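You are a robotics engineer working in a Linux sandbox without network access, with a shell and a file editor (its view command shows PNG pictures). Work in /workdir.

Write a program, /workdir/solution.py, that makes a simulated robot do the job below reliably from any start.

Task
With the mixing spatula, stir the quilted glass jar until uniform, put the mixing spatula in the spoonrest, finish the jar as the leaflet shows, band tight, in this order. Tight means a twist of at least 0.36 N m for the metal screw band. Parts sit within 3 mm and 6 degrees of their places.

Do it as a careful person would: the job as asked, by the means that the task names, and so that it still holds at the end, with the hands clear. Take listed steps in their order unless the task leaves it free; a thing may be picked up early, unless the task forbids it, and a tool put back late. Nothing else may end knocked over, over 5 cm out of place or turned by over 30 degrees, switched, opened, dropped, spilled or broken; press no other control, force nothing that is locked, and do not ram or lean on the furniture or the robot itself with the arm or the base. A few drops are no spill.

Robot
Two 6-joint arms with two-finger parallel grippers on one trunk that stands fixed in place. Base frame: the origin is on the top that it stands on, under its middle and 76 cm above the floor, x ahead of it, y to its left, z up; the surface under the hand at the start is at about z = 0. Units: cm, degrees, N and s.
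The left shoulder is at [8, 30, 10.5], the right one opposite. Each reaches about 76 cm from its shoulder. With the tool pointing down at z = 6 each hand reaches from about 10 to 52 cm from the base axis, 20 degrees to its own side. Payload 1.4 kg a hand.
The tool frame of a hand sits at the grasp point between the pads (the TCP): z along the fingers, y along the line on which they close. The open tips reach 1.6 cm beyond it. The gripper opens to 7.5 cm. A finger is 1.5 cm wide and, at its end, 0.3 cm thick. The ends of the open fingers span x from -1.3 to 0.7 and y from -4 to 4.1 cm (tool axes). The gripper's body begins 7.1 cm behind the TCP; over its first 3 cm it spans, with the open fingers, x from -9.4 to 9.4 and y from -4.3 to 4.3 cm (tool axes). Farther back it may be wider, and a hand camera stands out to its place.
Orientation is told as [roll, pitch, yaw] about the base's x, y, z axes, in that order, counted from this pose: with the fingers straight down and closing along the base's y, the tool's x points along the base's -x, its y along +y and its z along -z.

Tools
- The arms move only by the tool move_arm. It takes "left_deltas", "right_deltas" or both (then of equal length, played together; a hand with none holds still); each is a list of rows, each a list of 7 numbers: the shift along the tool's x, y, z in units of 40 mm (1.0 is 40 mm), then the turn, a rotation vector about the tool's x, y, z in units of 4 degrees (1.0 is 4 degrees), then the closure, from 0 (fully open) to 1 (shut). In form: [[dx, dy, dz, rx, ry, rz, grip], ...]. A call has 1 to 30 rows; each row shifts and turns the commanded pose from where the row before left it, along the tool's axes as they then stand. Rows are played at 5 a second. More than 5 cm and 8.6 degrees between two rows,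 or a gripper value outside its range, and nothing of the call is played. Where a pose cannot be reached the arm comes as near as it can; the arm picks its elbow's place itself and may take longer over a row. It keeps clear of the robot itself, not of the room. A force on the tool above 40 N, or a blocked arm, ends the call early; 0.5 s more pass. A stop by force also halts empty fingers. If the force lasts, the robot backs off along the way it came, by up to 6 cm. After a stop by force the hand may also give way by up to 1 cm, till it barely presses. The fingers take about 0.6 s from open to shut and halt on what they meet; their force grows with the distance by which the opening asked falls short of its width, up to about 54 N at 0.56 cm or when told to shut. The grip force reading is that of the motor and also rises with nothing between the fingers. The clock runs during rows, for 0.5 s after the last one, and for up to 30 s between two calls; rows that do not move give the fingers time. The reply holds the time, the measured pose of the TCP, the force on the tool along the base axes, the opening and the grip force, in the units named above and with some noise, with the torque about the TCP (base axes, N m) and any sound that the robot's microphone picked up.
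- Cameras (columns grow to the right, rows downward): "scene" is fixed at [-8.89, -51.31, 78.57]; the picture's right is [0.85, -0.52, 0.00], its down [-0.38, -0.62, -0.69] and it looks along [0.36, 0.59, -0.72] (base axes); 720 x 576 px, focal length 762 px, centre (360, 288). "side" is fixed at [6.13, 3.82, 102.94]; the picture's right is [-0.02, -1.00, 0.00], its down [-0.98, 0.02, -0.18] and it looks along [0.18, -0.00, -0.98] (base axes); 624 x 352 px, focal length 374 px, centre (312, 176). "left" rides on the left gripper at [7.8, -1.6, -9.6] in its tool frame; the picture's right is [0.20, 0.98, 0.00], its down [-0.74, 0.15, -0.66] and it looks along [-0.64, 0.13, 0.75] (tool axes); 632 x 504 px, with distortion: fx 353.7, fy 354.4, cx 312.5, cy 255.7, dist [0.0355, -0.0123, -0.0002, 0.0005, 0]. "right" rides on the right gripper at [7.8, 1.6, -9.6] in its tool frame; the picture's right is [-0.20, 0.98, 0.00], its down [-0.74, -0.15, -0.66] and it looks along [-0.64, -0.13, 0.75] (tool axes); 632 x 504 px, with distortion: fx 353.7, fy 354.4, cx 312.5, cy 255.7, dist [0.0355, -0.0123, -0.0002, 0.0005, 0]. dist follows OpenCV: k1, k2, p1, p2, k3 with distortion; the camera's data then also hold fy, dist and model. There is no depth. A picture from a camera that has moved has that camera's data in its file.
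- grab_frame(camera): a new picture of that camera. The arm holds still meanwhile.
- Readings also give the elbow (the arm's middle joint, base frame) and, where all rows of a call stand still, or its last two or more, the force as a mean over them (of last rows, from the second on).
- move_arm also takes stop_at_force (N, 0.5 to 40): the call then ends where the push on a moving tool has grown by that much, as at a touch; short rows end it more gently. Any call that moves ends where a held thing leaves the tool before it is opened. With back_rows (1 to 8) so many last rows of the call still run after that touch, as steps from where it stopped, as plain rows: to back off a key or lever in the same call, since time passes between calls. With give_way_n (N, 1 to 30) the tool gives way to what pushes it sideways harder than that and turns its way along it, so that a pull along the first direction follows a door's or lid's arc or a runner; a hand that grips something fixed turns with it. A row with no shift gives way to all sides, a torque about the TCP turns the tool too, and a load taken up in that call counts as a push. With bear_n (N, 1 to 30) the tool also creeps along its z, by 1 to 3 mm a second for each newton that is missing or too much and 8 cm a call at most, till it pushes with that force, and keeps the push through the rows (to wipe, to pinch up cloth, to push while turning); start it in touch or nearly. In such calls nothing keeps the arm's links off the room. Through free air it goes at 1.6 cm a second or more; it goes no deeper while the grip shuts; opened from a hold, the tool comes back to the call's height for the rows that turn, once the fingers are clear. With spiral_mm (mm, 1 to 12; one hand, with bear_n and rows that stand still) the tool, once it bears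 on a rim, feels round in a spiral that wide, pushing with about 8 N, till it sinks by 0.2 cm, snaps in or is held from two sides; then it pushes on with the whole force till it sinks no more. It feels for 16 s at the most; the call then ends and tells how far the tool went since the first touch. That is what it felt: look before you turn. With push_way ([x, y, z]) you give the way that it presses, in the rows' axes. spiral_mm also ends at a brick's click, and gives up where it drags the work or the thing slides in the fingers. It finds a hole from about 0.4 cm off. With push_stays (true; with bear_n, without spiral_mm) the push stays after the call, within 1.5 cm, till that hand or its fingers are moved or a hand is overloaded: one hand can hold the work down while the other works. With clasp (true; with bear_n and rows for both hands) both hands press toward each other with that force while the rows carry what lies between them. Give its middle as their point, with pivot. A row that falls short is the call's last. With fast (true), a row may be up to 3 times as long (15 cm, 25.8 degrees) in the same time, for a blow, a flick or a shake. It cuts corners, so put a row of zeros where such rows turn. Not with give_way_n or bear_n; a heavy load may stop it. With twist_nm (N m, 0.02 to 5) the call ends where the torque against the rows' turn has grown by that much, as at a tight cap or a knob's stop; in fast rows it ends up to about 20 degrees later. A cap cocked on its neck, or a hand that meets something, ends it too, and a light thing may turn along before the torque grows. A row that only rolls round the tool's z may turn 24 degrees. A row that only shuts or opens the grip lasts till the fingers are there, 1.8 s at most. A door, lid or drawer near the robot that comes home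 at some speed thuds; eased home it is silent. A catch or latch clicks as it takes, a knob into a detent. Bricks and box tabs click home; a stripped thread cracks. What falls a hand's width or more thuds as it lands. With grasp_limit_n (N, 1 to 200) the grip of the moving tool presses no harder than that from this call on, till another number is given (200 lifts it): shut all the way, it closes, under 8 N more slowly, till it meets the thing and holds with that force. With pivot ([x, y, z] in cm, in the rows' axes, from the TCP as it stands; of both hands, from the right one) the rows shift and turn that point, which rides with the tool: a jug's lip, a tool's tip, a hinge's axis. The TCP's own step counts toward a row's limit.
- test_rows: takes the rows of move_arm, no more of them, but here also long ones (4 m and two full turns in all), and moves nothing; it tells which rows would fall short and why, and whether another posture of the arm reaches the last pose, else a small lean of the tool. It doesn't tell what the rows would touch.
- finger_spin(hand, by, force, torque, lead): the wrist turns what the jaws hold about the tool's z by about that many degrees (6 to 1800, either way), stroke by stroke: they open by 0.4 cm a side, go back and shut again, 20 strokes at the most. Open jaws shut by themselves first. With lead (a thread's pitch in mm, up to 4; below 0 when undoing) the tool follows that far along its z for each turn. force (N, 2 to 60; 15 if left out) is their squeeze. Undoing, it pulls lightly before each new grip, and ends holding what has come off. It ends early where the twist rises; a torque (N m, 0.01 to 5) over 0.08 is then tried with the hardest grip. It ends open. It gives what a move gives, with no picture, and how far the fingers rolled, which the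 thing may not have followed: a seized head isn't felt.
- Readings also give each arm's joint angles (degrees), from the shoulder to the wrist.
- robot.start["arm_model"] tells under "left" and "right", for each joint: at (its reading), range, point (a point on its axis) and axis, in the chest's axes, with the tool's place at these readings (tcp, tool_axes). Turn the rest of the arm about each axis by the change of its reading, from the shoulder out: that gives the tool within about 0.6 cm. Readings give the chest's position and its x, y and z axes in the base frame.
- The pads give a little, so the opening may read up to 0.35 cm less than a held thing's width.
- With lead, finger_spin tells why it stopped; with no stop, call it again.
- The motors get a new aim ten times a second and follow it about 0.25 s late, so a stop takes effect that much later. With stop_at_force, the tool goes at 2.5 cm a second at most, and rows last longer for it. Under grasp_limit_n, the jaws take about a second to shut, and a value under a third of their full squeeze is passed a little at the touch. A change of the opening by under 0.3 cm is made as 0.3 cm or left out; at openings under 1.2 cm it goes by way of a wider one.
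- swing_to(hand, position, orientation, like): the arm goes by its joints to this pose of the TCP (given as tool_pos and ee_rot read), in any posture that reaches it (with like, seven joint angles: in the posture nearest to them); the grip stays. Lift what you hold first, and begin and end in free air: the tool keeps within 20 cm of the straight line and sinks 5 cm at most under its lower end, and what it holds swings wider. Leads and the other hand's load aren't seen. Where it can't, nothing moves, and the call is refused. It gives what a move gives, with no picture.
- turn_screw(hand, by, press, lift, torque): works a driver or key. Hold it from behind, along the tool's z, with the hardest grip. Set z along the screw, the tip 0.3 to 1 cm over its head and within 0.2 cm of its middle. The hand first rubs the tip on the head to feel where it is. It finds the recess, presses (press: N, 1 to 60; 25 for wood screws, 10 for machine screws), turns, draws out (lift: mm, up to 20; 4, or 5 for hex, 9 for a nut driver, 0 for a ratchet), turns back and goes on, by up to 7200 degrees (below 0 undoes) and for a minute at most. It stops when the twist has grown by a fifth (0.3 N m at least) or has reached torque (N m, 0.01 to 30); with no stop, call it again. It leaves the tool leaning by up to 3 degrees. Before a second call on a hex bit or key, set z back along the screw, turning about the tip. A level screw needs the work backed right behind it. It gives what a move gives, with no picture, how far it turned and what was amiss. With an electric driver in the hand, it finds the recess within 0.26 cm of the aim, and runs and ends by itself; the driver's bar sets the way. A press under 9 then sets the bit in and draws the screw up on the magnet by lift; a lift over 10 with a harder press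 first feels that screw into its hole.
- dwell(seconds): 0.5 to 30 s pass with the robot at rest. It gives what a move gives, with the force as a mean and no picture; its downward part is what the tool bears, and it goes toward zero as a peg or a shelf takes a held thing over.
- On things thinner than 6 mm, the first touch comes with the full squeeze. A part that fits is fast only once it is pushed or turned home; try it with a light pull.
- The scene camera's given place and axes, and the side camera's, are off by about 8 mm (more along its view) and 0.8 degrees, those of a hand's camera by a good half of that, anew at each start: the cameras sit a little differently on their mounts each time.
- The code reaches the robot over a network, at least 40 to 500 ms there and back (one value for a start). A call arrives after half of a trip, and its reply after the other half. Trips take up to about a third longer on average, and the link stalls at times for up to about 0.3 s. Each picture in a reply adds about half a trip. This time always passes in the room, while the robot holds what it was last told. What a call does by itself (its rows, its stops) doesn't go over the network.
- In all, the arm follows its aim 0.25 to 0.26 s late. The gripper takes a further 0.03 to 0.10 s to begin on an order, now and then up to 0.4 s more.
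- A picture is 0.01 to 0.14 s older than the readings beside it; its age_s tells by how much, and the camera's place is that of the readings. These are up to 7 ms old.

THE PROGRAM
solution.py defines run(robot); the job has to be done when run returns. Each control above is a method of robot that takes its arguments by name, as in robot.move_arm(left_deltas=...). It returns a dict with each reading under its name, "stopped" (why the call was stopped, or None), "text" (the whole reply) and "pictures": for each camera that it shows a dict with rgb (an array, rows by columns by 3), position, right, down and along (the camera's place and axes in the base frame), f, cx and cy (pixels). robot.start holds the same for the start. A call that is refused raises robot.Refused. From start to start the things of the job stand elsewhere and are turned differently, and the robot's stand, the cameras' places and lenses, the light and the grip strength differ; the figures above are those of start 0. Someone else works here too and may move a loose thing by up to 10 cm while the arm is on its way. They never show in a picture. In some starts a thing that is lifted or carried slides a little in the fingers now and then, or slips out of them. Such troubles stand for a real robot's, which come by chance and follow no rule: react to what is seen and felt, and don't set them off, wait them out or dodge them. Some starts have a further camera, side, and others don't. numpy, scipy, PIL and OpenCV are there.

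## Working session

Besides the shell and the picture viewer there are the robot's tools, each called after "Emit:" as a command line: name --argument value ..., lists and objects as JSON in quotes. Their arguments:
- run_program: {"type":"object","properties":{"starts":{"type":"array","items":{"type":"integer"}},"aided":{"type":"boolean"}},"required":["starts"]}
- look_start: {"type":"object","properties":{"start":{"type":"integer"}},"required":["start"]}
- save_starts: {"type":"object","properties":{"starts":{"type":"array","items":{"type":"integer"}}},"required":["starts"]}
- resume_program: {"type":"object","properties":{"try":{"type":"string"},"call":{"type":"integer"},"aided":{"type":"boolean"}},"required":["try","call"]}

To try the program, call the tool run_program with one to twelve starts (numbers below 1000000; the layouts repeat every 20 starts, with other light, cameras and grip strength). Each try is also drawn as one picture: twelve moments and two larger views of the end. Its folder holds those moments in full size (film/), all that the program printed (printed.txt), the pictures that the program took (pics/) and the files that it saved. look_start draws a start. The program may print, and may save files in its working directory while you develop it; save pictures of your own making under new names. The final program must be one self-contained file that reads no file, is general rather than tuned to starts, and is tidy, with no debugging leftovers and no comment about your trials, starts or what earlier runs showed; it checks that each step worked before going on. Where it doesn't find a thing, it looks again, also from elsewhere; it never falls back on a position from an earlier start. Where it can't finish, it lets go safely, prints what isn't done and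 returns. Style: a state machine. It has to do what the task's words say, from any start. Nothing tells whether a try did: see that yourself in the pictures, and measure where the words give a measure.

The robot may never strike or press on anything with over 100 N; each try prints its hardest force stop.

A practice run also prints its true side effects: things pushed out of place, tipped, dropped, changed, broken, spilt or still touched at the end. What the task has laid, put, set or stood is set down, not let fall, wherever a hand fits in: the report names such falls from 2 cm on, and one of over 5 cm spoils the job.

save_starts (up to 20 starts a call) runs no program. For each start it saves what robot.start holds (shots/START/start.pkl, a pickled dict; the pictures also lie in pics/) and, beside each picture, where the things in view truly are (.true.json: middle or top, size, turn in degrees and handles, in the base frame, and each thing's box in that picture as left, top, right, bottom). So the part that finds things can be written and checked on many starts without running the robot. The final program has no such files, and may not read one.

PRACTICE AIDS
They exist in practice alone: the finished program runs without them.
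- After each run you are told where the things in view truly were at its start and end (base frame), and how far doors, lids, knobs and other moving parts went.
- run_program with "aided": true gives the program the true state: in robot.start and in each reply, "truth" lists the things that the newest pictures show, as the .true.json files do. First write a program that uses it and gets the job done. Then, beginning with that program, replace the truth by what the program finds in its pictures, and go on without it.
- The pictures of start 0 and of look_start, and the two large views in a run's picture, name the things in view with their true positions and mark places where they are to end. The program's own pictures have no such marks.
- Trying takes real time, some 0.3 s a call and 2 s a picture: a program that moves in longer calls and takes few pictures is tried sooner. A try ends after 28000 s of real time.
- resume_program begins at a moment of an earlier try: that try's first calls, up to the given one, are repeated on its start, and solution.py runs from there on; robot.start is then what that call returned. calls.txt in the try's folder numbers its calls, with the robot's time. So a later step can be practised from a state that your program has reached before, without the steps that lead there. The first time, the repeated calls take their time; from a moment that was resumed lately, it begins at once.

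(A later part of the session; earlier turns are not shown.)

```bash
cd /workdir && cat src/e_things.py src/f_bench.py src/g_take.py
```

```text
# ---------------------------------------------------------------- the things

def mirrored(corners, z):
    """Outline of a flat shape that is alike on both sides of its x axis."""
    half = [(x, y, z) for x, y in corners]
    return Outline(half + [(x, -y, z) for x, y, _ in half[::-1]] + half[:1])


class Thing:
    """A thing's shape, in its own frame, how it shows on a plan and how it is held."""

    size = (0, 0, 0)
    heights = (0.0,)     # what it may be found standing on
    yaws = (0,)          # the turns to look for it in
    top = 0.0            # the height at which it shows best
    least = 0.35         # the least share of its edges that a picture of it shows
    seat = 0.0           # the height of its place on the jar
    grasp = np.eye(4)    # the pose of the hand that holds it
    entry = 0.0          # how far ahead of that the hand comes down
    turns = (0,)         # the turns that leave it as it is
    room = FULL_OPENING  # the opening that the hand comes with
    width = 0.0          # the opening that it is held with
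    squeeze = 54

    @classmethod
    def corners(cls):
        return np.array(list(itertools.product((-0.5, 0.5), (-0.5, 0.5), (0, 1)))) * cls.size

    @classmethod
    def distance(cls, frame, points):
        """About how far points are from the thing when it stands at frame."""
        local, half = apply(inverse(frame), points), np.array(cls.size[:2]) / 2
        beside = np.maximum(np.abs(local[:, :2]) - half + half.min(), 0)
        beside = np.maximum(np.linalg.norm(beside, axis=1) - half.min(), 0)
        return np.hypot(beside, np.maximum(local[:, 2] - cls.size[2], 0))


class Jar(Thing):
    name, size, top, width = "jar", (6.6, 6.6, 10.1), 10.1, 6.12
    edges = [Circle(3.25, 10.0, arc=(90, 180)), Circle(3.0, 10.05, arc=(0, 60)),
             Circle(3.0, 0.4, arc=(0, 60)), Flanks((3.0, 0.6), (3.2, 7))]

    @staticmethod
    def looks(plan, yaw):
        return plan.ring(3.15) / 0.35


class Lid(Thing):
    name, size, heights, seat = "lid", (6.7, 6.7, 0), (2.2, 0.3, 1.2), 10.3
    grasp, turns = tips_at((0, 0, -0.5), hand_turn(0)), range(-180, 180, 10)
    width, squeeze = 6.62, 20
    edges = [Circle(3.35, -0.05, arc=(60, 180)), Circle(2.64, -0.05)]

    @staticmethod
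    def looks(plan, yaw):
        dark = around(plan.light, 4.5, 5.5) - around(plan.light, 0, 2)
        return plan.ring(3.3) / 0.5 * degree(dark, 0.5) * degree(around(plan.warm, 0, 3) + 0.3, 0.2)


class Band(Thing):
    name, size, heights, top, seat = "band", (7.3, 7.3, 1.6), (0.0, 0.9), 1.2, 8.9
    grasp, turns = tips_at((0, 0, 0.5), hand_turn(0)), range(-180, 180, 10)
    entry, width, pitch = 2.3, 7.2, 0.635
    edges = [Circle(2.87, 1.6, arc=(0, 120)), Circle(3.44, 1.6, arc=(105, 180)),
             Circle(3.68, 0.1, arc=(0, 70))]

    @staticmethod
    def looks(plan, yaw):
        hollow = around(plan.light, 0, 1.8) - around(plan.light, 2.4, 3.6)
        return (plan.ring(3.3) / 0.5 * degree(hollow, 0.15)
                * degree(0.08 - around(plan.green, 3, 4), 0.05))


class Label(Thing):
    name, size, heights, seat = "label", (4.8, 4.8, 0), (3.9,), 10.3
    edges = [Circle(radius, 0) for radius in (2.4, 2.15, 2.05)]
    front = [Outline([radius * direction(angle) for angle in range(-100, 101, 10)])
             for radius in (2.4, 2.15, 2.05)]

    @staticmethod
    def looks(plan, yaw):
        pale = around(plan.light, 0, 2) - around(plan.light, 2.7, 3.3)
        return plan.ring(2.4) / 0.5 * degree(pale, 0.5)


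class Collar(Thing):
    name, size, heights, top, seat = "collar", (8.1, 11.6, 1.5), (0.9, 0.0), 1.5, 9.3
    grasp, turns = tips_at((0, 4.95, 0.65), hand_turn(-90, 22)), (0, 180)
    room, width, squeeze = 2.9, 1.82, 40
    yaws, ear = range(-90, 90, 10), 4.8
    edges = [Circle(3.0, 1.5), Circle(3.9, 1.5, arc=(100, 180)), Circle(4.03, 0.05, arc=(0, 70)),
             Circle(0.57, 1.5, -ear), Circle(0.97, 1.5, -ear),
             Circle(0.57, 1.5, ear), Circle(0.97, 1.5, ear)]

    @staticmethod
    def looks(plan, yaw):
        green = degree(plan.green, 0.15)
        ears = patch(green, yaw, (-1, 1), (4.2, 5.7)) + patch(green, yaw, (-1, 1), (-5.7, -4.2))
        return around(green, 3, 4) * degree(plan.ring(3.9), 0.4) * (0.5 + ears / 2)


class Scoop(Thing):
    name, size, heights, top = "scoop", (1.8, 1.8, 7.2), (0.9,), 6.0
    grasp, room, width, squeeze = tips_at((0, 0, 4.8), hand_turn(0, 28)), 3.4, 1.69, 25
    ear, stem = -Collar.ear, 4.15
    edges = [Flanks((0.39, 2.6), (0.39, 3.8)), Flanks((0.88, 4.6), (0.88, 6.9)),
             Circle(0.88, 4.5, arc=(0, 80)), Circle(0.88, 7.2, arc=(100, 180))]

    @staticmethod
    def looks(plan, yaw):
        return (around(plan.warm, 0, 0.9) - around(plan.warm, 1.6, 2.6)) / 0.3


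class Vial(Thing):
    name, size, heights, top = "vial", (1.4, 1.4, 5.4), (0.9,), 4.5
    grasp, room, width, squeeze = tips_at((0, 0, 4.1), hand_turn(0, 28)), 3.2, 1.31, 25
    ear, stem = Collar.ear, 3.6
    edges = [Flanks((0.37, 2.6), (0.37, 3.2)), Flanks((0.68, 3.7), (0.68, 5.3)),
             Circle(0.68, 3.6, arc=(0, 80)), Circle(0.64, 5.4, arc=(100, 180))]

    @staticmethod
    def looks(plan, yaw):
        return (around(plan.purple, 0, 0.7) - around(plan.purple, 1.6, 2.6)) / 0.2


class Spatula(Thing):
    name, size, heights, yaws = "spatula", (17.5, 2.1, 0.3), (0.3,), range(-180, 180, 5)
    grasp, room, width = tips_at((-6.3, 0, -0.1), hand_turn(0, 27)), 3.2, 1.15
    middle_grasps = [tips_at((0, 0, -0.3), hand_turn(yaw)) for yaw in (0, 180)]
    edges = [mirrored([(-8.75, 0.68), (3, 0.45), (4.5, 1.03), (8.3, 1.03), (8.75, 0.6)], 0)]
    tip = 8.75 * X

    @staticmethod
    def looks(plan, yaw):
        def contrast(xs, half):
            beside = [patch(plan.yellow, yaw, xs, (y - 0.4, y + 0.4)) for y in (-1 - half, 1 + half)]
            return degree(patch(plan.yellow, yaw, xs, (-half, half)) - np.maximum(*beside), 0.25)

        parts = [contrast((-8.5, -3), 0.5), contrast((-3, 3), 0.4), contrast((4.5, 8.5), 1.0)]
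        return np.min(parts, 0) + np.mean(parts, 0)


class Spoonrest(Thing):
    name, size, top, yaws, turns = "spoonrest", (21, 7, 1), 1.0, range(0, 180, 6), (0, 180)
    edges = [mirrored([(-10.5, 1.5), (-9.9, 2.9), (-8.5, 3.5), (8.5, 3.5), (9.9, 2.9), (10.5, 1.5)], 1)]

    @staticmethod
    def looks(plan, yaw):
        return patch(degree(-plan.warm, 0.45), yaw, (-10.5, 10.5), (-3.5, 3.5))


class Board(Thing):
    name, size, top, yaws = "board", (11, 28, 0.9), 0.9, range(-48, 49, 4)
    edges = [mirrored([(-5.5, 14), (5.5, 14)], 0.9)]

    @staticmethod
    def looks(plan, yaw):
        wood = degree(plan.yellow, 0.15) + degree(-plan.light - 0.5, 0.3)
        return patch(np.minimum(wood, 1), yaw, (-5.5, 5.5), (-14, 14))


class Mast(Thing):
    """The foot of the robot's own mast, at the origin."""

    name, size = "mast", (10, 10, 7)


THINGS = (Jar, Lid, Band, Label, Collar, Scoop, Vial, Spatula, Spoonrest, Board)
SLEEVE = [Flanks((1.1, 0.2), (1.1, 2.4)), Circle(1.1, 2.5), Circle(0.53, 2.5, arc=(0, 110))]
STEM = [Flanks((0.38, 0.15), (0.38, 3.2)), Circle(0.36, 0.03, arc=(0, 80))]


# ---------------------------------------------------------------- the bench

# Postures in which a hand's camera sees the table from many sides.
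LOOKOUTS = {
    "left": [(0, -10, 95, 75, 90, -30), (-5, -30, 110, 75, 90, -90), (25, -25, 110, 80, 115, -95),
             (40, 0, 110, 80, 135, -80), (40, -5, 95, 80, 115, -100), (80, -25, 125, 75, 140, -95),
             (35, -20, 105, 82, 90, 0), (-5, -10, 115, 75, 45, 50), (0, -25, 120, 80, 45, 80),
             (5, -20, 100, 75, 65, 60), (10, 10, 85, 80, 65, 90), (25, -15, 120, 30, 70, 100),
             (45, -5, 90, 80, 75, 85), (40, -15, 95, 75, 95, 95)],
    "right": [(0, -10, 95, 75, 90, -30), (-5, -30, 110, 75, 90, -90), (50, -10, 115, 55, 125, -100),
              (55, 10, 75, 80, 105, -100), (75, -5, 105, 75, 135, -95), (60, -15, 105, 80, 120, -75),
              (35, -20, 105, 82, 90, 0), (40, 0, 90, 80, 65, 80), (15, 15, 90, 80, 40, 65),
              (20, 0, 110, 70, 45, 90), (-5, -15, 115, 70, 40, 85), (10, -20, 125, 35, 40, 75),
              (25, -25, 120, 65, 50, 85), (5, -30, 110, 80, 60, 70)]}


class Bench:
    """The robot and what it knows of the things before it."""

    def __init__(self, robot):
        self.rig = Rig(robot)
        self.left, self.right = self.arms = self.rig.left, self.rig.right
        self.places = {Mast: pose()}         # where each thing was last seen
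        self.origins = {}                    # where each thing was picked up
        self.clutter = np.zeros((0, 3))      # where other things stand
        self.crown = Jar                     # the part by which the jar is best measured
        self.rounds, self.blends = 0, []     # rounds of stirring, and the look after each

    def arm_for(self, thing):
        return self.right if thing in (Spatula, Spoonrest) else self.left

    def park(self, *arms):
        for arm in arms:
            if np.abs(arm.goal - PARKED).max() > 3:
                arm.travel(PARKED, still=0)

    def look_round(self, arm, postures):
        views = []
        arm.preset()
        for posture in postures:
            arm.swing(posture, still=2)
            views.append(arm.look())
        arm.swing(PARKED)
        return views

    def survey(self):
        """Calibrate both arms on the scene and find what stands in it."""
        self.park(*self.arms)
        views_of = {arm: self.look_round(arm, LOOKOUTS[arm.side]) for arm in self.arms}
        calibrate(self.arms, views_of)
        require(min(arm.support for arm in self.arms) > 150, "the pictures do not fit together")
        survey = Survey(views_of[self.left] + views_of[self.right])
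        self.clutter = survey.covered()
        for thing in THINGS:
            frame = survey.find(thing)
            if frame is not None:
                self.places[thing] = frame
        for thing, frame in self.places.items():
            self.clutter = self.clutter[thing.distance(frame, self.clutter) > 2.5]

    def place(self, thing):
        """Where a thing is; if that is not known, the free hands look for it from all sides."""
        arms = sorted(self.arms, key=lambda arm: arm is not self.arm_for(thing))
        views = []
        for arm, first in itertools.product(arms, (0, 1)):
            if thing not in self.places and not arm.held:
                self.park(*self.arms)
                views += self.look_round(arm, LOOKOUTS[arm.side][first::2])
                frame = Survey(views).find(thing)
                if frame is not None:
                    self.places[thing] = frame
        require(thing in self.places, f"the {thing.name} is nowhere to be seen")
        return self.places[thing]

    def measure(self, thing, views, doubt=0.35, beside=()):
        """Find a thing anew near where it was; if it is not there, it counts as lost."""
        spread = (doubt, doubt, 0.25, 0, 0, 4 * (len(thing.yaws) > 1))
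        frame, share = fit_edges([*thing.edges, *beside], self.places.pop(thing), views, spread)
        require(share > thing.least, f"the {thing.name} is no longer where it was")
        self.places[thing] = frame
        return frame

    def measure_jar(self, views):
        """Measure the jar by its crown, and give the crown's pose."""
        self.places[self.crown] = shifted(self.places.pop(Jar), self.crown.seat * Z)
        frame = self.measure(self.crown, views)
        self.places[Jar] = shifted(frame, -self.crown.seat * Z)
        return frame

    @staticmethod
    def measure_held(arm, views, spread, edges=None):
        """See how a thing lies in the hand."""
        frame, share = fit_edges(edges or arm.held.edges, arm.pose @ arm.hold, views, spread)
        if share > arm.held.least:
            arm.hold = inverse(arm.pose) @ frame
        shift, angle = gap(arm.hold @ arm.held.grasp, pose())
        arm.askew = share <= arm.held.least or shift > 1.2 or angle > 9
        require(not arm.askew, f"the {arm.held.name} does not lie in the hand as it should")

    def room_for(self, arm, thing, tool):
        """How near a hand that takes a thing comes to the known things, and to the others."""
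        hand = apply(tool, arm.outline(thing.room))
        known = min(other.distance(place, hand).min()
                    for other, place in self.places.items() if other not in (thing, Board, Spoonrest))
        low = hand[hand[:, 2] < HEADROOM, None, :2]
        return known, np.linalg.norm(low - self.clutter[:, :2], axis=2).min(initial=np.inf)

    def best_grasp(self, arm, thing, grasps):
        """Of some grasps and a thing's equal turns, choose those that leave the hand most room."""
        def merit(choice):
            tool = choice[0] @ choice[1]
            known, unknown = self.room_for(arm, thing, tool)
            joints = arm.margin(tool, shifted(tool, 3 * Z))
            if joints < 1:
                return -np.inf
            camera = apart(tool @ arm.mount, pose(arm.base))
            askew = abs(wrap(heading(-tool[:3, 0]) - arm.bearing_of(tool)))
            return (2 * min(known, 2) + min(unknown, 3) + min(joints, 10) / 5
                    + min(camera, 15) / 2 - askew / 150)

        frames = [self.places[thing] @ level(0, angle) for angle in thing.turns]
        for frame, grasp in sorted(itertools.product(frames, grasps), key=merit, reverse=True):
            if merit((frame, grasp)) > -np.inf and arm.may_go(shifted(frame @ grasp, 3 * Z), frame @ grasp):
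                self.places[thing] = frame
                return grasp
        raise StepFailed(f"the {arm.side} hand cannot get at the {thing.name}")

    def overhand(self, tool):
        """The right arm's posture for a pose with its camera on top."""
        seed = np.array([self.right.bearing_of(self.places[Jar]) - 26, 26, 72, 79, 25, 93])
        return self.right.posture(tool, seed)

    def watch(self):
        """Bring the right hand's camera to where it overlooks the top of the jar."""
        arm, jar = self.right, self.place(Jar)
        rotation = hand_turn(arm.bearing_of(jar) - 137, -70)
        sight = arm.mount[:3, 3] + 27 * arm.mount[:3, :3] @ unit((0, -0.5, 1))
        tool = pose(jar[:3, 3] + 11 * Z - rotation @ sight, rotation)
        if gap(arm.target, tool)[0] > 2:
            arm.travel(self.overhand(tool))
            arm.open()

    def both_views(self):
        """The crown's pose for the left hand, and both hands' pictures, made to agree on it."""
        own, other = self.left.look(), self.right.look()
        seen = self.measure_jar([other])
        crown = self.measure_jar([own])
        error = crown[:3, 3] - seen[:3, 3]
        other.camera, other.tool = shifted(other.camera, error), shifted(other.tool, error)
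        return crown, [own, other]


# ---------------------------------------------------------------- taking and letting go

def over(arm, tool, height):
    """The pose that high over another, or as high as the arm can hold it."""
    while height > 2 and arm.margin(shifted(tool, height * Z)) < 2:
        height -= 1
    return shifted(tool, height * Z)


def pick_up(bench, thing, grasps):
    """Grip a thing after two closer looks at it, and lift it."""
    arm = bench.arm_for(thing)
    bench.place(thing)
    grasp = bench.best_grasp(arm, thing, grasps)
    entry = pose(thing.entry * X) @ grasp
    beside = SLEEVE if thing in (Scoop, Vial) else ()
    arm.preset(thing.room)
    arm.travel(arm.posture(over(arm, bench.places[thing] @ entry, 7)))
    place = bench.measure(thing, [arm.look()], 0.45, beside)
    arm.move(shifted(place @ entry, 2 * Z), speed=6, still=1)
    place = bench.measure(thing, [arm.look()], 0.2, beside)
    short = arm.land(place @ entry, 1.7)
    require(short < 0.8, f"the fingers did not get down beside the {thing.name}")
    if thing.entry:
        arm.move(place @ grasp, speed=3, still=1)
    arm.shut(thing.squeeze)
    require(abs(arm.opening - thing.width) < 0.3, f"the fingers missed the {thing.name}")
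    hold = inverse(arm.pose) @ place
    off_centre = (hold @ grasp)[1, 3]
    arm.held, arm.hold, bench.origins[thing] = thing, shifted(hold, -off_centre * Y), place
    arm.askew = False
    del bench.places[thing]
    arm.move(over(arm, arm.target, 4), speed=4)


def take(bench, thing):
    """Have a thing in the hand; one that has turned in the fingers is set down and taken anew."""
    arm = bench.arm_for(thing)
    if arm.held and arm.askew:
        put_back(bench, arm)
    if not arm.held:
        pick_up(bench, thing, [thing.grasp])


def let_go(arm, width, lift):
    arm.press(0, arm.push_point)
    arm.open(width)
    arm.shift(lift * Z, speed=4, still=1)


def set_down(bench, arm, place):
    """Lower what a hand holds onto a place, let go, and see that it lies there."""
    thing, tool = arm.held, place @ inverse(arm.hold)
    arm.land(shifted(tool, -0.3 * Z), 2)
    bench.places[thing] = place
    let_go(arm, thing.room, 3)
    return bench.measure(thing, [arm.look()])


def put_back(bench, arm):
    """Set what a hand holds down where it was taken."""
    place = bench.origins[arm.held]
    arm.travel(arm.posture(over(arm, place @ inverse(arm.hold), 5)))
    set_down(bench, arm, place)


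def back_away(arm):
    """Get a hand out of whatever it was doing; what it carries, it keeps."""
    arm.anchor()
    if arm.held:
        way = Z
    else:
        way = -arm.pose[:3, 2]
        if arm.closure == 1 and arm.opening > 0.3:
            arm.open(arm.opening + 1.2)
    length = 4
    while length and arm.chain.margin(arm.joints_for(shifted(arm.target, length * way), arm.goal)) < 0:
        length -= 1
    arm.shift(length * way, speed=4)


def hook(arm, top, radius, tilt, twist=0.0):
    """Put a held ring over a rim: come down tilted, catch the rim with its low side, level it.

    top is the rim's pose, with the low side at its -x; twist is the ring's turn against it.
    """
    def tool(angle, slack, depth):
        ring = top @ pose((-radius - slack, 0, -depth), turn(-angle * Y)) @ level(radius * X, twist)
        return ring @ inverse(arm.hold)

    arm.move(tool(tilt, 0.35, -1.5), speed=6)
    arm.move(tool(tilt, 0.35, 0.45), speed=3)
    arm.move(tool(tilt, -0.22, 0.45), tool(tilt / 2, -0.22, 0.5), tool(0, -0.17, 0.5),
             tool(0, 0, 0.6), speed=1, still=1)
    arm.dip(0.8, arm.hold[:3, 3])
    return top[2, 3] - (arm.pose @ arm.hold)[2, 3]
```

```bash
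cd /workdir && cat src/h_stir.py src/i_close.py src/j_dress.py src/k_machine.py
```

```text
# ---------------------------------------------------------------- stirring

TURNS = 6                            # each way, in a round
ROUNDS = (3, 6)                      # at least and at most


def take_spatula(bench, thing):
    """Take the spatula by its end; where that lies too near the robot, move it out first."""
    def handy(place):
        tool = place @ pose(-0.7 * X) @ Spatula.grasp
        return (arm.margin(tool, shifted(tool, 4 * Z)) > 3 and bench.room_for(arm, Spatula, tool)[0] > 1
                and arm.may_go(shifted(tool, 4 * Z), tool))

    def bare(place):
        line = apply(place, np.linspace(-Spatula.tip, Spatula.tip, 12))
        gaps = [other.distance(frame, line).min() for other, frame in bench.places.items()
                if other is not Spatula]
        return min(*gaps, *Spatula.distance(place, bench.clutter)) > 2

    arm = bench.right
    if not arm.held and not handy(bench.place(Spatula)):
        lying = bench.places[Spatula]
        spots = [level((x, y, lying[2, 3]), yaw)
                 for x in range(23, 34, 2) for y in range(-24, 0, 2) for yaw in range(-20, 21, 10)]
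        spots.sort(key=lambda spot: apart(spot, lying) + gap(spot, lying)[1] / 8)
        spot = next((spot for spot in spots if bare(spot) and handy(spot)), None)
        require(spot is not None, "there is no room to take the spatula by its end")
        pick_up(bench, Spatula, Spatula.middle_grasps)
        bench.origins[Spatula] = spot
        put_back(bench, arm)
    take(bench, Spatula)


def side_views(bench):
    """Two pictures of the jar from the side, by the left hand."""
    arm, jar = bench.left, bench.place(Jar)
    yaws = arm.bearing_of(jar) + np.array([27, -33])
    postures = [arm.posture(pose(jar[:3, 3] + 13 * Z - 12 * direction(yaw), hand_turn(yaw, 33)))
                for yaw in yaws]
    views = []
    for posture in sorted(postures, key=lambda posture: np.abs(posture - arm.goal).max()):
        arm.travel(posture)
        views.append(arm.look())
    bench.measure_jar(views)
    return views


def upright_spatula(bench, height):
    """The hand's pose that holds the spatula on the jar's axis, its tip at a height."""
    arm, jar = bench.right, bench.places[Jar]
    rotation = turn((arm.bearing_of(jar) - 120 + 180) * Z) @ turn(90 * Y)
    return pose(jar[:3, 3] + height * Z, rotation) @ pose(-Spatula.tip) @ inverse(arm.hold)


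def tint(views, jar):
    """How much browner the top of the jar's contents is than their bottom."""
    layers = np.zeros(2)
    for view in views:
        across = unit(np.cross(view.camera[:3, 3] - jar[:3, 3], Z))
        for k, heights in enumerate((np.arange(0.5, 2.5, 0.1), np.arange(4.5, 6.5, 0.1))):
            points = np.arange(-2, 2, 0.1)[:, None, None] * across + heights[:, None] * Z
            red, _, blue = sample(view.rgb, view.project(jar[:3, 3] + points)).mean((0, 1))
            layers[k] += np.log(red / blue) / len(views)
    return layers[1] - layers[0]


def blended(tints):
    """Whether the stirring is done: another round has changed nothing."""
    rounds = len(tints) - 1
    return rounds >= ROUNDS[1] or (rounds >= ROUNDS[0] and tints[-2] - tints[-1] < 0.02)


def stir(bench, thing):
    """Stir in rounds, both ways and along the wall, looking at the jar after each."""
    arm = bench.right
    while not blended(bench.blends):
        bench.place(Jar)
        arm.travel(bench.overhand(upright_spatula(bench, 12)))
        views = side_views(bench)
        bench.blends[bench.rounds:] = [tint(views, bench.places[Jar])]
        bench.measure_held(arm, views, (0.4, 0.3, 0.5, 0, 4, 2))
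        if blended(bench.blends):
            break
        arm.move(upright_spatula(bench, 11.5), speed=5)
        bench.measure_jar([views[0], bench.left.look()])
        centre = upright_spatula(bench, 1.2)
        arm.move(centre, speed=4)
        angles = np.radians(np.arange(0, 360 * TURNS + 1, 20))
        ramp = np.minimum(1, np.minimum(angles, angles[::-1]) / 2)
        for way in (1, -1):
            path = ramp[:, None] * np.c_[0 * angles, 1.1 * np.cos(angles), way * 1.75 * np.sin(angles)]
            arm.follow([shifted(centre, (centre @ arm.hold)[:3, :3] @ point) for point in path])
        bench.rounds += 1
        arm.move(upright_spatula(bench, 12), speed=4)


def lay_spatula(bench, thing):
    """Lay the spatula along the middle of the spoonrest."""
    arm = bench.right
    bench.park(bench.left)
    bench.place(Spoonrest)
    floor = pose(0.65 * Z)
    grasp = bench.best_grasp(arm, Spoonrest, [floor @ inverse(arm.hold)])
    arm.travel(arm.posture(over(arm, bench.places[Spoonrest] @ grasp, 6)))
    view = arm.look()
    rest = bench.measure(Spoonrest, [view])
    bench.measure_held(arm, [view], (0.3, 0.1, 0.2, 0, 2, 1))
    lying = inverse(rest) @ set_down(bench, arm, rest @ floor)
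    ends = apply(lying, [Spatula.tip, -Spatula.tip])
    require((np.abs(ends[:, :2]) < (10.2, 2.6)).all(), "the spatula is not inside the spoonrest")


# ---------------------------------------------------------------- lid and band

TIGHT = 0.55                         # the 0.36 asked for, and what the readings may be off by


def come_to_jar(bench, yaw, aside, spread):
    """Carry the left hand's load beside the jar, and measure both from there."""
    arm, jar = bench.left, bench.place(Jar)
    arm.travel(arm.posture(level(jar[:3, 3] + 13 * Z + aside, yaw) @ arm.held.grasp))
    views = [arm.look()]
    bench.measure_held(arm, views, spread)
    return bench.measure_jar(views)


def lay_lid(bench, thing):
    """Lay the lid on the jar's rim."""
    arm = bench.left
    bench.park(bench.right)
    yaw = arm.bearing_of(bench.place(Jar)) + 45
    jar = come_to_jar(bench, yaw, 7 * direction(yaw + 65), (0.3, 0.1, 0.2, 2, 4, 0))
    place = level(jar[:3, 3] + Lid.seat * Z, yaw)
    arm.move(shifted(place, 2.5 * Z) @ inverse(arm.hold), speed=6)
    arm.land(shifted(place, 0.5 * Z) @ inverse(arm.hold), 1.2, arm.hold[:3, 3])
    bench.places[Lid] = place
    let_go(arm, FULL_OPENING, 2)
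    require(apart(bench.measure(Lid, [arm.look()]), place) < 0.8, "the lid is not on the jar")
    bench.crown = Lid


def centre_lid(bench, thing):
    """Close the fingers lightly on lid and neck together, from two sides."""
    arm = bench.left
    for angle in (45, -45):
        jar = bench.place(Jar)
        rotation = hand_turn(arm.bearing_of(jar) + angle)
        arm.preset()
        arm.travel(arm.posture(tips_at(jar[:3, 3] + 12.4 * Z, rotation)))
        lid = bench.measure_jar([arm.look()])
        short = arm.land(tips_at(lid[:3, 3] - 1.25 * Z, rotation), 2)
        require(short < 0.6, "the fingers did not get down beside the lid")
        arm.shut(10)
        flush = abs(arm.opening - Lid.width) < 0.2
        let_go(arm, FULL_OPENING, 3)
        require(flush, "the lid does not lie flush with the neck")


def start_band(bench, thing):
    """Put the band over the lid and start it on its thread; the push keeps the jar still."""
    arm = bench.left
    bench.park(bench.right)
    yaw = arm.bearing_of(bench.place(Jar)) + 85
    lid = come_to_jar(bench, yaw, 7 * direction(yaw + 55), (0.3, 0.1, 0.2, 2, 3, 0))
    depth = hook(arm, level(lid[:3, 3], yaw), 3.45, 15)
    require(depth > 0.35, "the band did not go over the lid")
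    arm.press(15, arm.hold[:3, 3])
    start = np.r_[lid[:2, 3], (arm.pose @ arm.hold)[2, 3]]
    arm.move(*[level(start - Band.pitch * angle / 360 * Z, yaw - angle) @ inverse(arm.hold)
               for angle in (50, 100, 150)], speed=8, still=1)
    bench.crown = Band
    let_go(arm, FULL_OPENING, 3)


def band_grip(band, yaw, back=0.0):
    """The left hand's pose on the band from the side."""
    return pose(band[:3, 3] + Z - back * direction(yaw), hand_turn(yaw, 68)) @ pose(-0.8 * Z)


def hold_jar(bench, yaw):
    """Take the jar's body in the right hand, which points along yaw."""
    def tool(back, up=0.0):
        place = bench.places[Jar][:3, 3] + (5.4 + up) * Z - (1.3 + back) * direction(yaw)
        return pose(place, hand_turn(yaw - 180, -48))

    arm = bench.right
    arm.preset()
    arm.travel(bench.overhand(tool(6, 7)))
    bench.measure_jar([arm.look()])
    arm.move(tool(4), speed=8)
    arm.move(tool(0), speed=4)
    arm.shut(54)
    require(abs(arm.opening - Jar.width) < 0.35, "the right hand missed the jar")


def twist_band(bench, band, yaw):
    """One stroke on the band, in shorter steps as it gets tight; gives the twist reached."""
    left, right = bench.arms
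    left.move(band_grip(band, yaw, 3), speed=10)
    left.move(band_grip(band, yaw), speed=3)
    left.shut(54)
    require(abs(left.opening - Band.width) < 0.2, "the left hand missed the band")
    angle = twist = 0.0
    while angle < 65 and twist < TIGHT:
        angle += 13 if twist < 0.2 else 4
        left.move(band_grip(band, yaw - angle), speed=4, still=2)
        twist = (left.torque[2] - right.torque[2]) / 2
    left.open()
    left.move(band_grip(band, yaw - angle, 3), speed=4)
    return twist


def tighten_band(bench, thing):
    """Hold the jar with one hand and turn the band with the other till it is tight."""
    left, right = bench.arms
    jar = bench.place(Jar)
    yaw = right.bearing_of(jar) + 63
    left.preset()
    left.travel(left.posture(shifted(band_grip(jar, yaw - 146, 6), (Band.seat + 6) * Z)))
    hold_jar(bench, yaw)
    band = bench.measure_jar([left.look()])
    for _ in range(12):
        twist = twist_band(bench, band, yaw - 146)
        if twist >= TIGHT:
            break
    left.shift(4 * Z - 3 * left.pose[:3, 2], speed=8)
    right.open()
    right.shift(-6 * direction(yaw), speed=4)
    require(twist >= TIGHT, "the band does not get tight")


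# ---------------------------------------------------------------- the label

def label_grip(frame, x, z, pitch, y=0.0, width=0.0):
    """The pose of a hand that closes on a label's faces, its lower fingertip at x, y, z."""
    rotation = turn(pitch * Y) @ hand_turn(5, 90) @ turn(90 * Z)
    return frame @ tips_at((x, y, z), rotation) @ pose(Y * width / 2)


def hold_board(bench):
    """Press the board down with the right hand's fingertips, inside the collar."""
    def tool(height):
        return tips_at(bench.places[Collar][:3, 3] + height * Z, hand_turn(110, 40))

    arm = bench.right
    arm.preset(0)
    arm.travel(arm.posture(shifted(tool(6), -3 * Y)))
    bench.measure(Collar, [arm.look()])
    arm.move(tool(2.5), tool(0.3), speed=5)
    arm.dip(0.7)
    arm.press(18)


def take_label(bench, thing):
    """Pinch the label's free edge and peel it off its block."""
    left, right = bench.arms
    if left.held is Label:
        return
    bench.place(Collar)
    label = bench.places[Label] = pose(bench.place(Label)[:3, 3], bench.place(Board)[:3, :3])
    left.preset(3)
    left.travel(left.posture(label_grip(label, -4, 2.5, 50, width=3), np.array([0, 0, 130, -20, 90, 90])))
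    hold_board(bench)
    label = bench.measure(Label, [left.look()])
    under = [(-3.2, 1), (-3.2, -1.05), (-1.55, -1.05), (-0.9, 0.35)]
    left.move(*[label_grip(label, x, z, 50, width=3) for x, z in under], speed=3, still=1)
    left.one_sided((2.5, 2, 1.5, 1, 0.5, 0, 0, 0), -1, grasp_limit_n=54)
    bench.label_aside = apply(inverse(label) @ left.pose, TIP)[1]
    peel = [(-0.6, 0.8, 95), (1.4, 2.5, 95), (1.8, 3.6, 88)]
    left.move(*[label_grip(label, *step) for step in peel], speed=2, still=2)
    bench.rig.feel()
    if left.force[2] < -3:
        left.open(3)
        raise StepFailed("the label does not come off its block")
    left.move(label_grip(label, 1, 4.5, 80), label_grip(label, -0.5, 9, 45))
    left.held, left.hold = Label, inverse(left.pose) @ pose(apply(left.pose, TIP), label[:3, :3])
    bench.origins[Label] = label
    right.press(0)
    right.shift(4 * Z)


def stick_label(bench, thing):
    """Set the label's far edge on the lid, lay the rest down and press it on."""
    arm = bench.left
    bench.watch()
    bench.measure_jar([bench.right.look()])
    top = level(bench.places[Jar][:3, 3] + Label.seat * Z)
    arm.travel(arm.posture(label_grip(top, -1.4, 2.5, 45, bench.label_aside), arm.goal), still=2)
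    for height in (0.9, 0.5):
        band, views = bench.both_views()
        top = level(band[:3, 3] + (Label.seat - Band.seat) * Z)
        guess = pose(apply(arm.pose, TIP), turn(12 * Y)) @ pose((1.4, -bench.label_aside, -0.15))
        label, share = fit_edges(Label.front, guess, views[1:], (0.25, 0.08, 0.08, 4, 8, 0))
        if share < 0.6:
            arm.held = None
            raise StepFailed("the label is not in the hand")
        edge = apply(label, 2.4 * X)
        point = apply(inverse(arm.pose), edge)
        tool = shifted(arm.pose, apply(top, (2.35, 0, height)) - edge)
        arm.move(tool, speed=2)
        arm.settle(tool, point)
    arm.dip(apply(arm.pose, TIP)[2] - top[2, 3] - 0.35)
    x, y, _ = apply(inverse(top) @ arm.pose, TIP)
    arm.held = None
    arm.move(label_grip(top, x + 0.3, 0.1, 85, y), speed=3, still=1)
    arm.dip(0.3)
    arm.press(5)
    arm.one_sided((0.4, 0.8, 0.8, 1.2, 1.6, 1.6, 1.6), 1)
    let_go(arm, 1.6, 1.5)


def smooth_label(bench, thing):
    """Dab the label down, and see that it lies in the middle of the lid."""
    arm, jar = bench.left, bench.place(Jar)
    top = level(jar[:3, 3] + Label.seat * Z)
    arm.preset(0)
    for x in (-1.7, 0.7):
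        arm.move(label_grip(top, x, 1.2, 75), label_grip(top, x, 0.3, 75), speed=4)
        arm.dip(0.6)
        arm.press(6)
        let_go(arm, 0, 1.5)
    bench.park(arm)
    view = bench.right.look()
    band = bench.measure_jar([view])
    bench.places[Label] = shifted(band, (Label.seat - Band.seat) * Z)
    require(apart(bench.measure(Label, [view], 0.2), band) < 0.35, "the label is off the middle")


# ---------------------------------------------------------------- collar, scoop and vial

def fit_collar(bench, thing):
    """Put the collar over the band, its ears to the left and the right."""
    arm = bench.left
    bench.watch()
    band = come_to_jar(bench, 0, -4.5 * Y, (0.3, 0.3, 0.2, 4, 1, 5))
    depth = hook(arm, level(band[:3, 3] + Band.size[2] * Z, 90), 3.7, 10, -90)
    require(depth > 0.45, "the collar did not go over the band")
    bench.crown, bench.places[Jar] = Collar, level(bench.places[Jar][:3, 3])
    let_go(arm, Collar.room, 2.5)


def seat_collar(bench, thing):
    """Press the collar home with the open fingers."""
    arm, jar = bench.left, bench.place(Jar)
    tool = tips_at(jar[:3, 3] + (Collar.seat + 1.8) * Z, hand_turn(-80, 13))
    arm.preset(6.6)
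    arm.travel(arm.posture(shifted(tool, 1.5 * Z)))
    collar = bench.measure_jar([arm.look()])
    arm.move(tips_at(collar[:3, 3] + 1.8 * Z, tool[:3, :3]), speed=4)
    arm.dip(0.6)
    arm.press(22)
    let_go(arm, 6.6, 2.5)
    collar = bench.measure_jar([arm.look()])
    require(abs(yaw_of(collar)) < 6, "the collar is askew")


def stand_in_ear(bench, thing):
    """Stand the scoop or the vial in its ear of the collar, watched by both cameras."""
    def aim():
        collar, views = bench.both_views()
        bench.measure_held(arm, views, (0.2, 0.2, 0.15, 2, 4, 0), STEM + thing.edges[:1])
        return collar @ pose(ear)

    arm, ear = bench.left, np.array([0, thing.ear, Collar.size[2]])
    bench.watch()
    hole = shifted(bench.place(Jar), Collar.seat * Z) @ pose(ear)
    arm.travel(arm.posture(shifted(hole @ inverse(arm.hold), 1.2 * Z)), still=2)
    for _ in range(3):
        hole = aim()
        if apart(hole, arm.pose @ arm.hold) < 0.09 and tilt_of(arm.pose @ arm.hold) < 3:
            break
        tool = shifted(hole @ inverse(arm.hold), 0.5 * Z)
        arm.move(tool, speed=2)
        arm.settle(tool, arm.hold[:3, 3])
    arm.dip((arm.pose @ arm.hold)[2, 3] - hole[2, 3] + 0.7, arm.hold[:3, 3])
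    require((arm.pose @ arm.hold)[2, 3] < hole[2, 3] - 0.35, f"the {thing.name} missed its hole")
    arm.move(shifted(hole @ inverse(arm.hold), -thing.stem * Z), speed=2, still=1)
    let_go(arm, thing.room, 4.5)
    view = arm.look()
    bench.places[thing] = seat = bench.measure_jar([view]) @ pose(ear - thing.stem * Z)
    require(gap(bench.measure(thing, [view], 0.2), seat)[0] < 0.6, f"the {thing.name} is not home")


# ---------------------------------------------------------------- the state machine

TRIES = 4

# state: (step, its thing, the state to go to if it fails); if it works, the next one follows.
STATES = {
    "survey the table": (lambda bench, thing: bench.survey(), None, "survey the table"),
    "take the spatula": (take_spatula, Spatula, "take the spatula"),
    "stir": (stir, Spatula, "take the spatula"),
    "lay the spatula in the spoonrest": (lay_spatula, Spatula, "take the spatula"),
    "take the lid": (take, Lid, "take the lid"),
    "lay the lid on": (lay_lid, Lid, "take the lid"),
    "centre the lid": (centre_lid, Lid, "centre the lid"),
    "take the band": (take, Band, "take the band"),
    "start the band": (start_band, Band, "take the band"),
    "tighten the band": (tighten_band, Band, "tighten the band"),
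    "take the label": (take_label, Label, "take the label"),
    "stick the label on": (stick_label, Label, "take the label"),
    "smooth the label": (smooth_label, Label, "smooth the label"),
    "take the collar": (take, Collar, "take the collar"),
    "fit the collar": (fit_collar, Collar, "take the collar"),
    "seat the collar": (seat_collar, Collar, "seat the collar"),
    "take the scoop": (take, Scoop, "take the scoop"),
    "stand the scoop in its ear": (stand_in_ear, Scoop, "take the scoop"),
    "take the vial": (take, Vial, "take the vial"),
    "stand the vial in its ear": (stand_in_ear, Vial, "take the vial"),
}
ORDER = [*STATES, "done"]


def attempt(action, *arguments):
    """Whether an action worked; if not, say why."""
    try:
        action(*arguments)
    except StepFailed as failure:
        print(f"  {failure}")
        return False
    return True


def work(bench, state):
    """Run the states from one on; gives the state at which it ends."""
    failures = dict.fromkeys(STATES, 0)
    while state != "done":
        step, thing, fallback = STATES[state]
        if attempt(step, bench, thing):
            state = ORDER[ORDER.index(state) + 1]
            continue
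        for arm in bench.arms:
            attempt(back_away, arm)
        failures[state] += 1
        if failures[state] == TRIES:
            break
        state = fallback
    return state


def finish(bench, state):
    for arm in bench.arms:
        if arm.held:
            attempt(put_back, bench, arm)
        attempt(bench.park, arm)
    if state == "done":
        print("The jar is finished.")
    else:
        print("Not done:", "; ".join(ORDER[ORDER.index(state):-1]))


def run(robot):
    bench = Bench(robot)
    finish(bench, work(bench, ORDER[0]))
```

```bash
cd /workdir && cat wrap.py tmp/full.py ed.py dry2.py
```

```text
"""instrumented run of the state machine"""
from meas import *
import copy
KEY={'jar':'quilted','lid':'flat metal','band':'screw band','label':'scrub label','collar':'collar','scoop':'scoop','vial':'vial','spatula':'spatula','spoonrest':'spoonrest','board':'board'}
def short(n): return next((k for k,v in KEY.items() if v in n),n)
def go(robot,resume=None,until=None,scene=True,skip=(),edit=None):
    if resume:
        d=load(resume,robot);bench=d['bench'];R=bench.rig.robot;state=d['state']
    else: R=Proxy(robot);bench=Bench(R);state=ORDER[0]
    was={};fits=[];views={};cnt=[0]
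    def moved(name=None,kw=None,rep=None):
        for n,t in R.truth.items():
            if n=='lid' or any(a.held and KEY[a.held.name] in n for a in bench.arms): continue
            c=np.array(t.get('centre',t.get('top')));now=(c,t.get('tilt',0),t.get('yaw',0))
            if n in was and np.linalg.norm(c-was[n][0])<.25 and abs(now[1]-was[n][1])<3 and abs(wrap(now[2]-was[n][2]))<4: continue
            if n in was: log('      ~',R.n,short(n),c,'y%d t%d'%(now[2],now[1]))
            was[n]=now
    moved();R.hook=moved
    look=Arm.look
    def look2(a):
        v=look(a);v.n=R.n;v.side=a.side;views[v.n]=v;return v
    Arm.look=look2
    fe=core.fit_edges
    def fe2(edges,guess,vs,spread,*a,**k):
        F,q=fe(edges,guess,vs,spread,*a,**k);fr=sys._getframe(1);th=fr.f_locals.get('thing') or getattr(fr.f_locals.get('arm'),'held',None)
        name=th.name if th else '?';t=R.T(KEY.get(name,'?'));c=t.get('centre',t.get('top'))
        fits.append(dict(name=name,by=fr.f_code.co_name,edges=edges,guess=guess,F=F,q=q,spread=spread,views=[v.n for v in vs],truth=t))
        if fr.f_code.co_name!='find': log('   fit',len(fits)-1,name,fr.f_code.co_name[7:],[v.side[0]+str(v.n) for v in vs],F[:3,3],'y%.0f t%.0f q%.2f'%(yaw_of(F),tilt_of(F),q),'d%.2f'%gap(F,guess)[0],'T',c,t.get('tilt') or '')
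        return F,q
    core.fit_edges=fe2
    fd=Survey.find
    def fd2(s,th,*a,**k):
        F=fd(s,th,*a,**k);t=R.T(KEY.get(th.name,'?'));log('   find',th.name,None if F is None else '%s %d'%(F[:3,3],yaw_of(F)),'T',t.get('centre',t.get('top')),t['yaw']);return F
    Survey.find=fd2
    def traced(owner,name,fmt):
        f=getattr(owner,name)
        def g(*a,**k):
            r=f(*a,**k);log('  ',name,R.n,fmt(a,r));return r
        setattr(owner,name,g)
    traced(Arm,'shut',lambda a,r:'%s %s'%(a[0].opening,a[0].force.round(1)))
    traced(Arm,'one_sided',lambda a,r:a[0].opening)
    traced(Arm,'land',lambda a,r:apply(a[0].pose,TIP)-apply(a[1],TIP))
    traced(Rig,'feel',lambda a,r:(a[0].left.force,a[0].right.force))
    traced(core,'hook',lambda a,r:round(r,2));traced(core,'twist_band',lambda a,r:r)
    if hasattr(core,'tint'): traced(core,'tint',lambda a,r:round(r,3))
    class End(Exception): pass
    def wrapstep(name,f):
        def g(b,th):
            if name==until: raise End
            cnt[0]+=1;rig=b.rig;rig.robot=None;pickle.dump(dict(rig=rig,bench=b,n=R.n,truth=R.truth,state=name),open('c%d.pkl'%R.n,'wb'));rig.robot=R
            log('==',name,'call',R.n,'t',R.t,time.strftime('%T'))
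            if name in skip: return
            try: return f(b,th)
            except StepFailed as e: log('!!',name,R.n,e);print('!',name,R.n,end='');raise
            finally:
                if scene and name!=ORDER[0] and not name.startswith('take'): R.grab_frame(camera='scene')
        return g
    for k,v in list(STATES.items()): STATES[k]=(wrapstep(k,v[0]),)+v[1:]
    try:
        if edit: state=edit(bench) or state
        core.finish(bench,core.work(bench,state))
    except End: print('until',R.n)
    finally:
        log('end call',R.n,'t',R.t,time.strftime('%T'),'support',[a.support for a in bench.arms])
        out={}
        for n,v in views.items(): w=copy.copy(v);w.rgb=w.grey=None;out[n]=w
        pickle.dump(dict(fits=fits,views=out),open('fits.pkl','wb'))
def fits_of(run):
    d=pickle.load(open(f'/workdir/runs/{run}/fits.pkl','rb'))
    files={s:sorted(f for f in glob.glob(f'/workdir/runs/{run}/pics/*_{s}.png') if not os.path.basename(f).startswith('000_')) for s in('left','right')}
    for s in files:
        for v,f in zip([v for n,v in sorted(d['views'].items()) if v.side==s],files[s]): v.file=f
    class V(dict):
        def __getitem__(s,n):
            v=dict.__getitem__(s,n)
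            if v.rgb is None: v.rgb=cv2.imread(v.file)[:,:,::-1].copy();v.grey=cv2.cvtColor(v.rgb,cv2.COLOR_RGB2GRAY)
            return v
    return d['fits'],V(d['views'])

def show(run,ks,size=330,cols=4):
    fits,V=fits_of(run);ims=[]
    for k in ks:
        f=fits[k];ims+=[overlay(V[n],f['edges'],f['F'],size) for n in f['views'][:2]]
    montage(ims,cols,size)
import sys; sys.path.insert(0,'/workdir')
from wrap import *
def run(robot):
    core.TURNS=1;core.ROUNDS=(1,1)
    go(robot)
import glob
def ed(old,new):
    hit=[f for f in glob.glob('/workdir/src/*.py') if old in open(f).read()]
    assert len(hit)==1 and open(hit[0]).read().count(old)==1,(hit,old[:70])
    s=open(hit[0]).read();open(hit[0],'w').write(s.replace(old,new))
def redef(name,new):
    """replace a top-level def/class or a method by name"""
    import re
    for f in glob.glob('/workdir/src/*.py'):
        L=open(f).read().split('\n')
        for i,l in enumerate(L):
            m=re.match(r'( *)(def|class) %s\b'%name,l)
            if m:
                j=i+1
                while j<len(L) and (not L[j].strip() or len(L[j])-len(L[j].lstrip())>len(m[1])): j+=1
                if new:
                    while not L[j-1].strip(): j-=1
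                open(f,'w').write('\n'.join(L[:i]+(new.strip('\n').split('\n') if new else [])+L[j:]));return
    raise KeyError(name)
"""oracle dry run: python dry2.py layout [thing dx dy]..."""
import sys
from dev import *
from truth import truth
from hands import hand,cKDTree
src=open('/workdir/dry.py').read();exec(src[src.index('class Fake'):src.index('os.makedirs')])
KEY={'jar':'quilted','lid':'flat metal','band':'screw band','label':'scrub label','collar':'collar','scoop':'scoop','vial':'vial','spatula':'spatula','spoonrest':'spoonrest','board':'board'}
ST=dict(STATES)
def dry(s,moves={},check=True,only=None,verbose=False):
    T=truth(s);f=Fake();b=Bench(f);cur=[None,None];worst={};where={}
    def true(th):
        t=[v for k,v in T.items() if KEY[th.name] in k][0];c=np.array(t.get('centre',t.get('top')));m=moves.get(th.name,(0,0,0))
        return level(np.r_[c[:2]+m[:2],th.heights[0]],(t['yaw']+(0 if th in(Spatula,Spoonrest) else 90)+m[2])*(len(th.yaws)>1))
    other=[(26,34.5,2.1,10.5),(33.5,41.5,1.7,8.2),(48.5,43.5,4.5,8),(-1,0,2.6,30),(0,0,5,6),(35.5,-2.7,2.2,1.8),(51.5,-23,4.5,5)]
    def survey(s):
        s.park(*s.arms)
        for th in THINGS: s.places[th]=true(th)
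        s.clutter=np.array([np.r_[x,y,0]+r*direction(a) for x,y,r,h in other for a in range(0,360,45)])
    Bench.survey=survey;core.fit_edges=lambda e,g,v,sp,*a,**k:(g,.9);core.tint=lambda *a:0.;core.TURNS=1;core.ROUNDS=(1,1)
    def shut(a,force):
        a.closure=1.;a.play([],still=1);a.opening=f.w[a.side]=Jar.width if(a.side=='right' and cur[1] is Band) else cur[1].width;f.lock[a.side]=a.opening
    Arm.press=lambda a,*x:None;Arm.shut=shut;f.lock={};f.rows=0;ma=f.move_arm;rp=f.rep;f.tq=0
    def rep():
        for k in list(f.lock):
            if f.w[k]>f.lock[k]: del f.lock[k]
            else: f.w[k]=f.lock[k]
        r=rp()
        if len(f.lock)==2: f.tq+=1
        r['left_wrist_torque']=[0,0,1.2*(f.tq>7)];return r
    f.rep=rep;H={}
    def note(k,d):
        if d<worst.get((cur[0],k),9):
            worst[cur[0],k]=d;fr=sys._getframe()
            while '/src/' not in fr.f_code.co_filename or 'b_arm' in fr.f_code.co_filename: fr=fr.f_back
            where[cur[0],k]='@%s:%d'%(fr.f_code.co_name,fr.f_lineno)+(' %s %s %s %s'%(b.left.true_pose(f.q['left'])[:3,3].round(),f.q['left'].round(),b.right.true_pose(f.q['right'])[:3,3].round(),f.q['right'].round()) if verbose else '')
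    def move_arm(**kw):
        for k in('left','right'):
            for row in kw.get(k+'_deltas',[]):
                f.rep=lambda:None;ma(**{k+'_deltas':[row]});f.t-=.9;f.rep=rep
                note('joint',f.c[k].margin(f.q[k])/2)
                if not check: continue
                W={}
                for a in b.arms:
                    w=round(max(f.w[a.side],f.lock.get(a.side,0)))
                    if(a.side,w)not in H: H[a.side,w]=hand(a,w)[::5]
                    W[a.side]=apply(a.true_pose(f.q[a.side]),H[a.side,w])
                a=getattr(b,k);P=W[k]
                if a.held is Spatula: P=np.vstack([P,apply(a.true_pose(f.q[k])@a.hold,np.linspace(-Spatula.tip,Spatula.tip,18))])
                if np.linalg.norm(W['left'].mean(0)-W['right'].mean(0))<35: note('hands',cKDTree(W['left' if k=='right' else 'right']).query(P,distance_upper_bound=3)[0].min()-.5)
                for x,y,r,h in other: note('o%d'%y,np.hypot(np.maximum(np.hypot(P[:,0]-x,P[:,1]-y)-r,0),np.maximum(P[:,2]-h,0)).min())
                for th,F in b.places.items():
                    if th is not cur[1] and th is not a.held and th not in(Board,Spoonrest) and(F[2,3]<8 or th in(Scoop,Vial)): note(th.name,th.distance(F,P).min())
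                m=(P[:,1]>-12)&(P[:,1]<27)&(P[:,2]<27)
                if m.any(): note('leaf',((48.8+.58*P[m,2]-P[m,0])*.865).min())
        f.t+=.9;f.rows+=1;return rep()
    f.move_arm=move_arm
    def ws(n,g):
        def h(b,th):
            cur[:]=n,th
            if only and not any(o in n for o in only+('survey',)): return
            try: return g(b,th)
            except StepFailed as e: print('!!',n,e);raise KeyboardInterrupt
        return h
    for k,v in ST.items(): STATES[k]=(ws(k,v[0]),)+v[1:]
    try: work(b,ORDER[0]);cur[0]='end';b.park(*b.arms)
    except KeyboardInterrupt: pass
    print(s,moves,'t',round(f.t),'calls',f.rows,('\n' if verbose else '; ').join('%s/%s %.1f%s'%(k[0].replace(' the ',' ')[:14],k[1],v,where[k]) for k,v in worst.items() if v<1 and not(k[1]=='jar' and not k[0].startswith('take'))),flush=True)
if __name__=='__main__':
    for s in sys.argv[1:]: dry(int(s))
```

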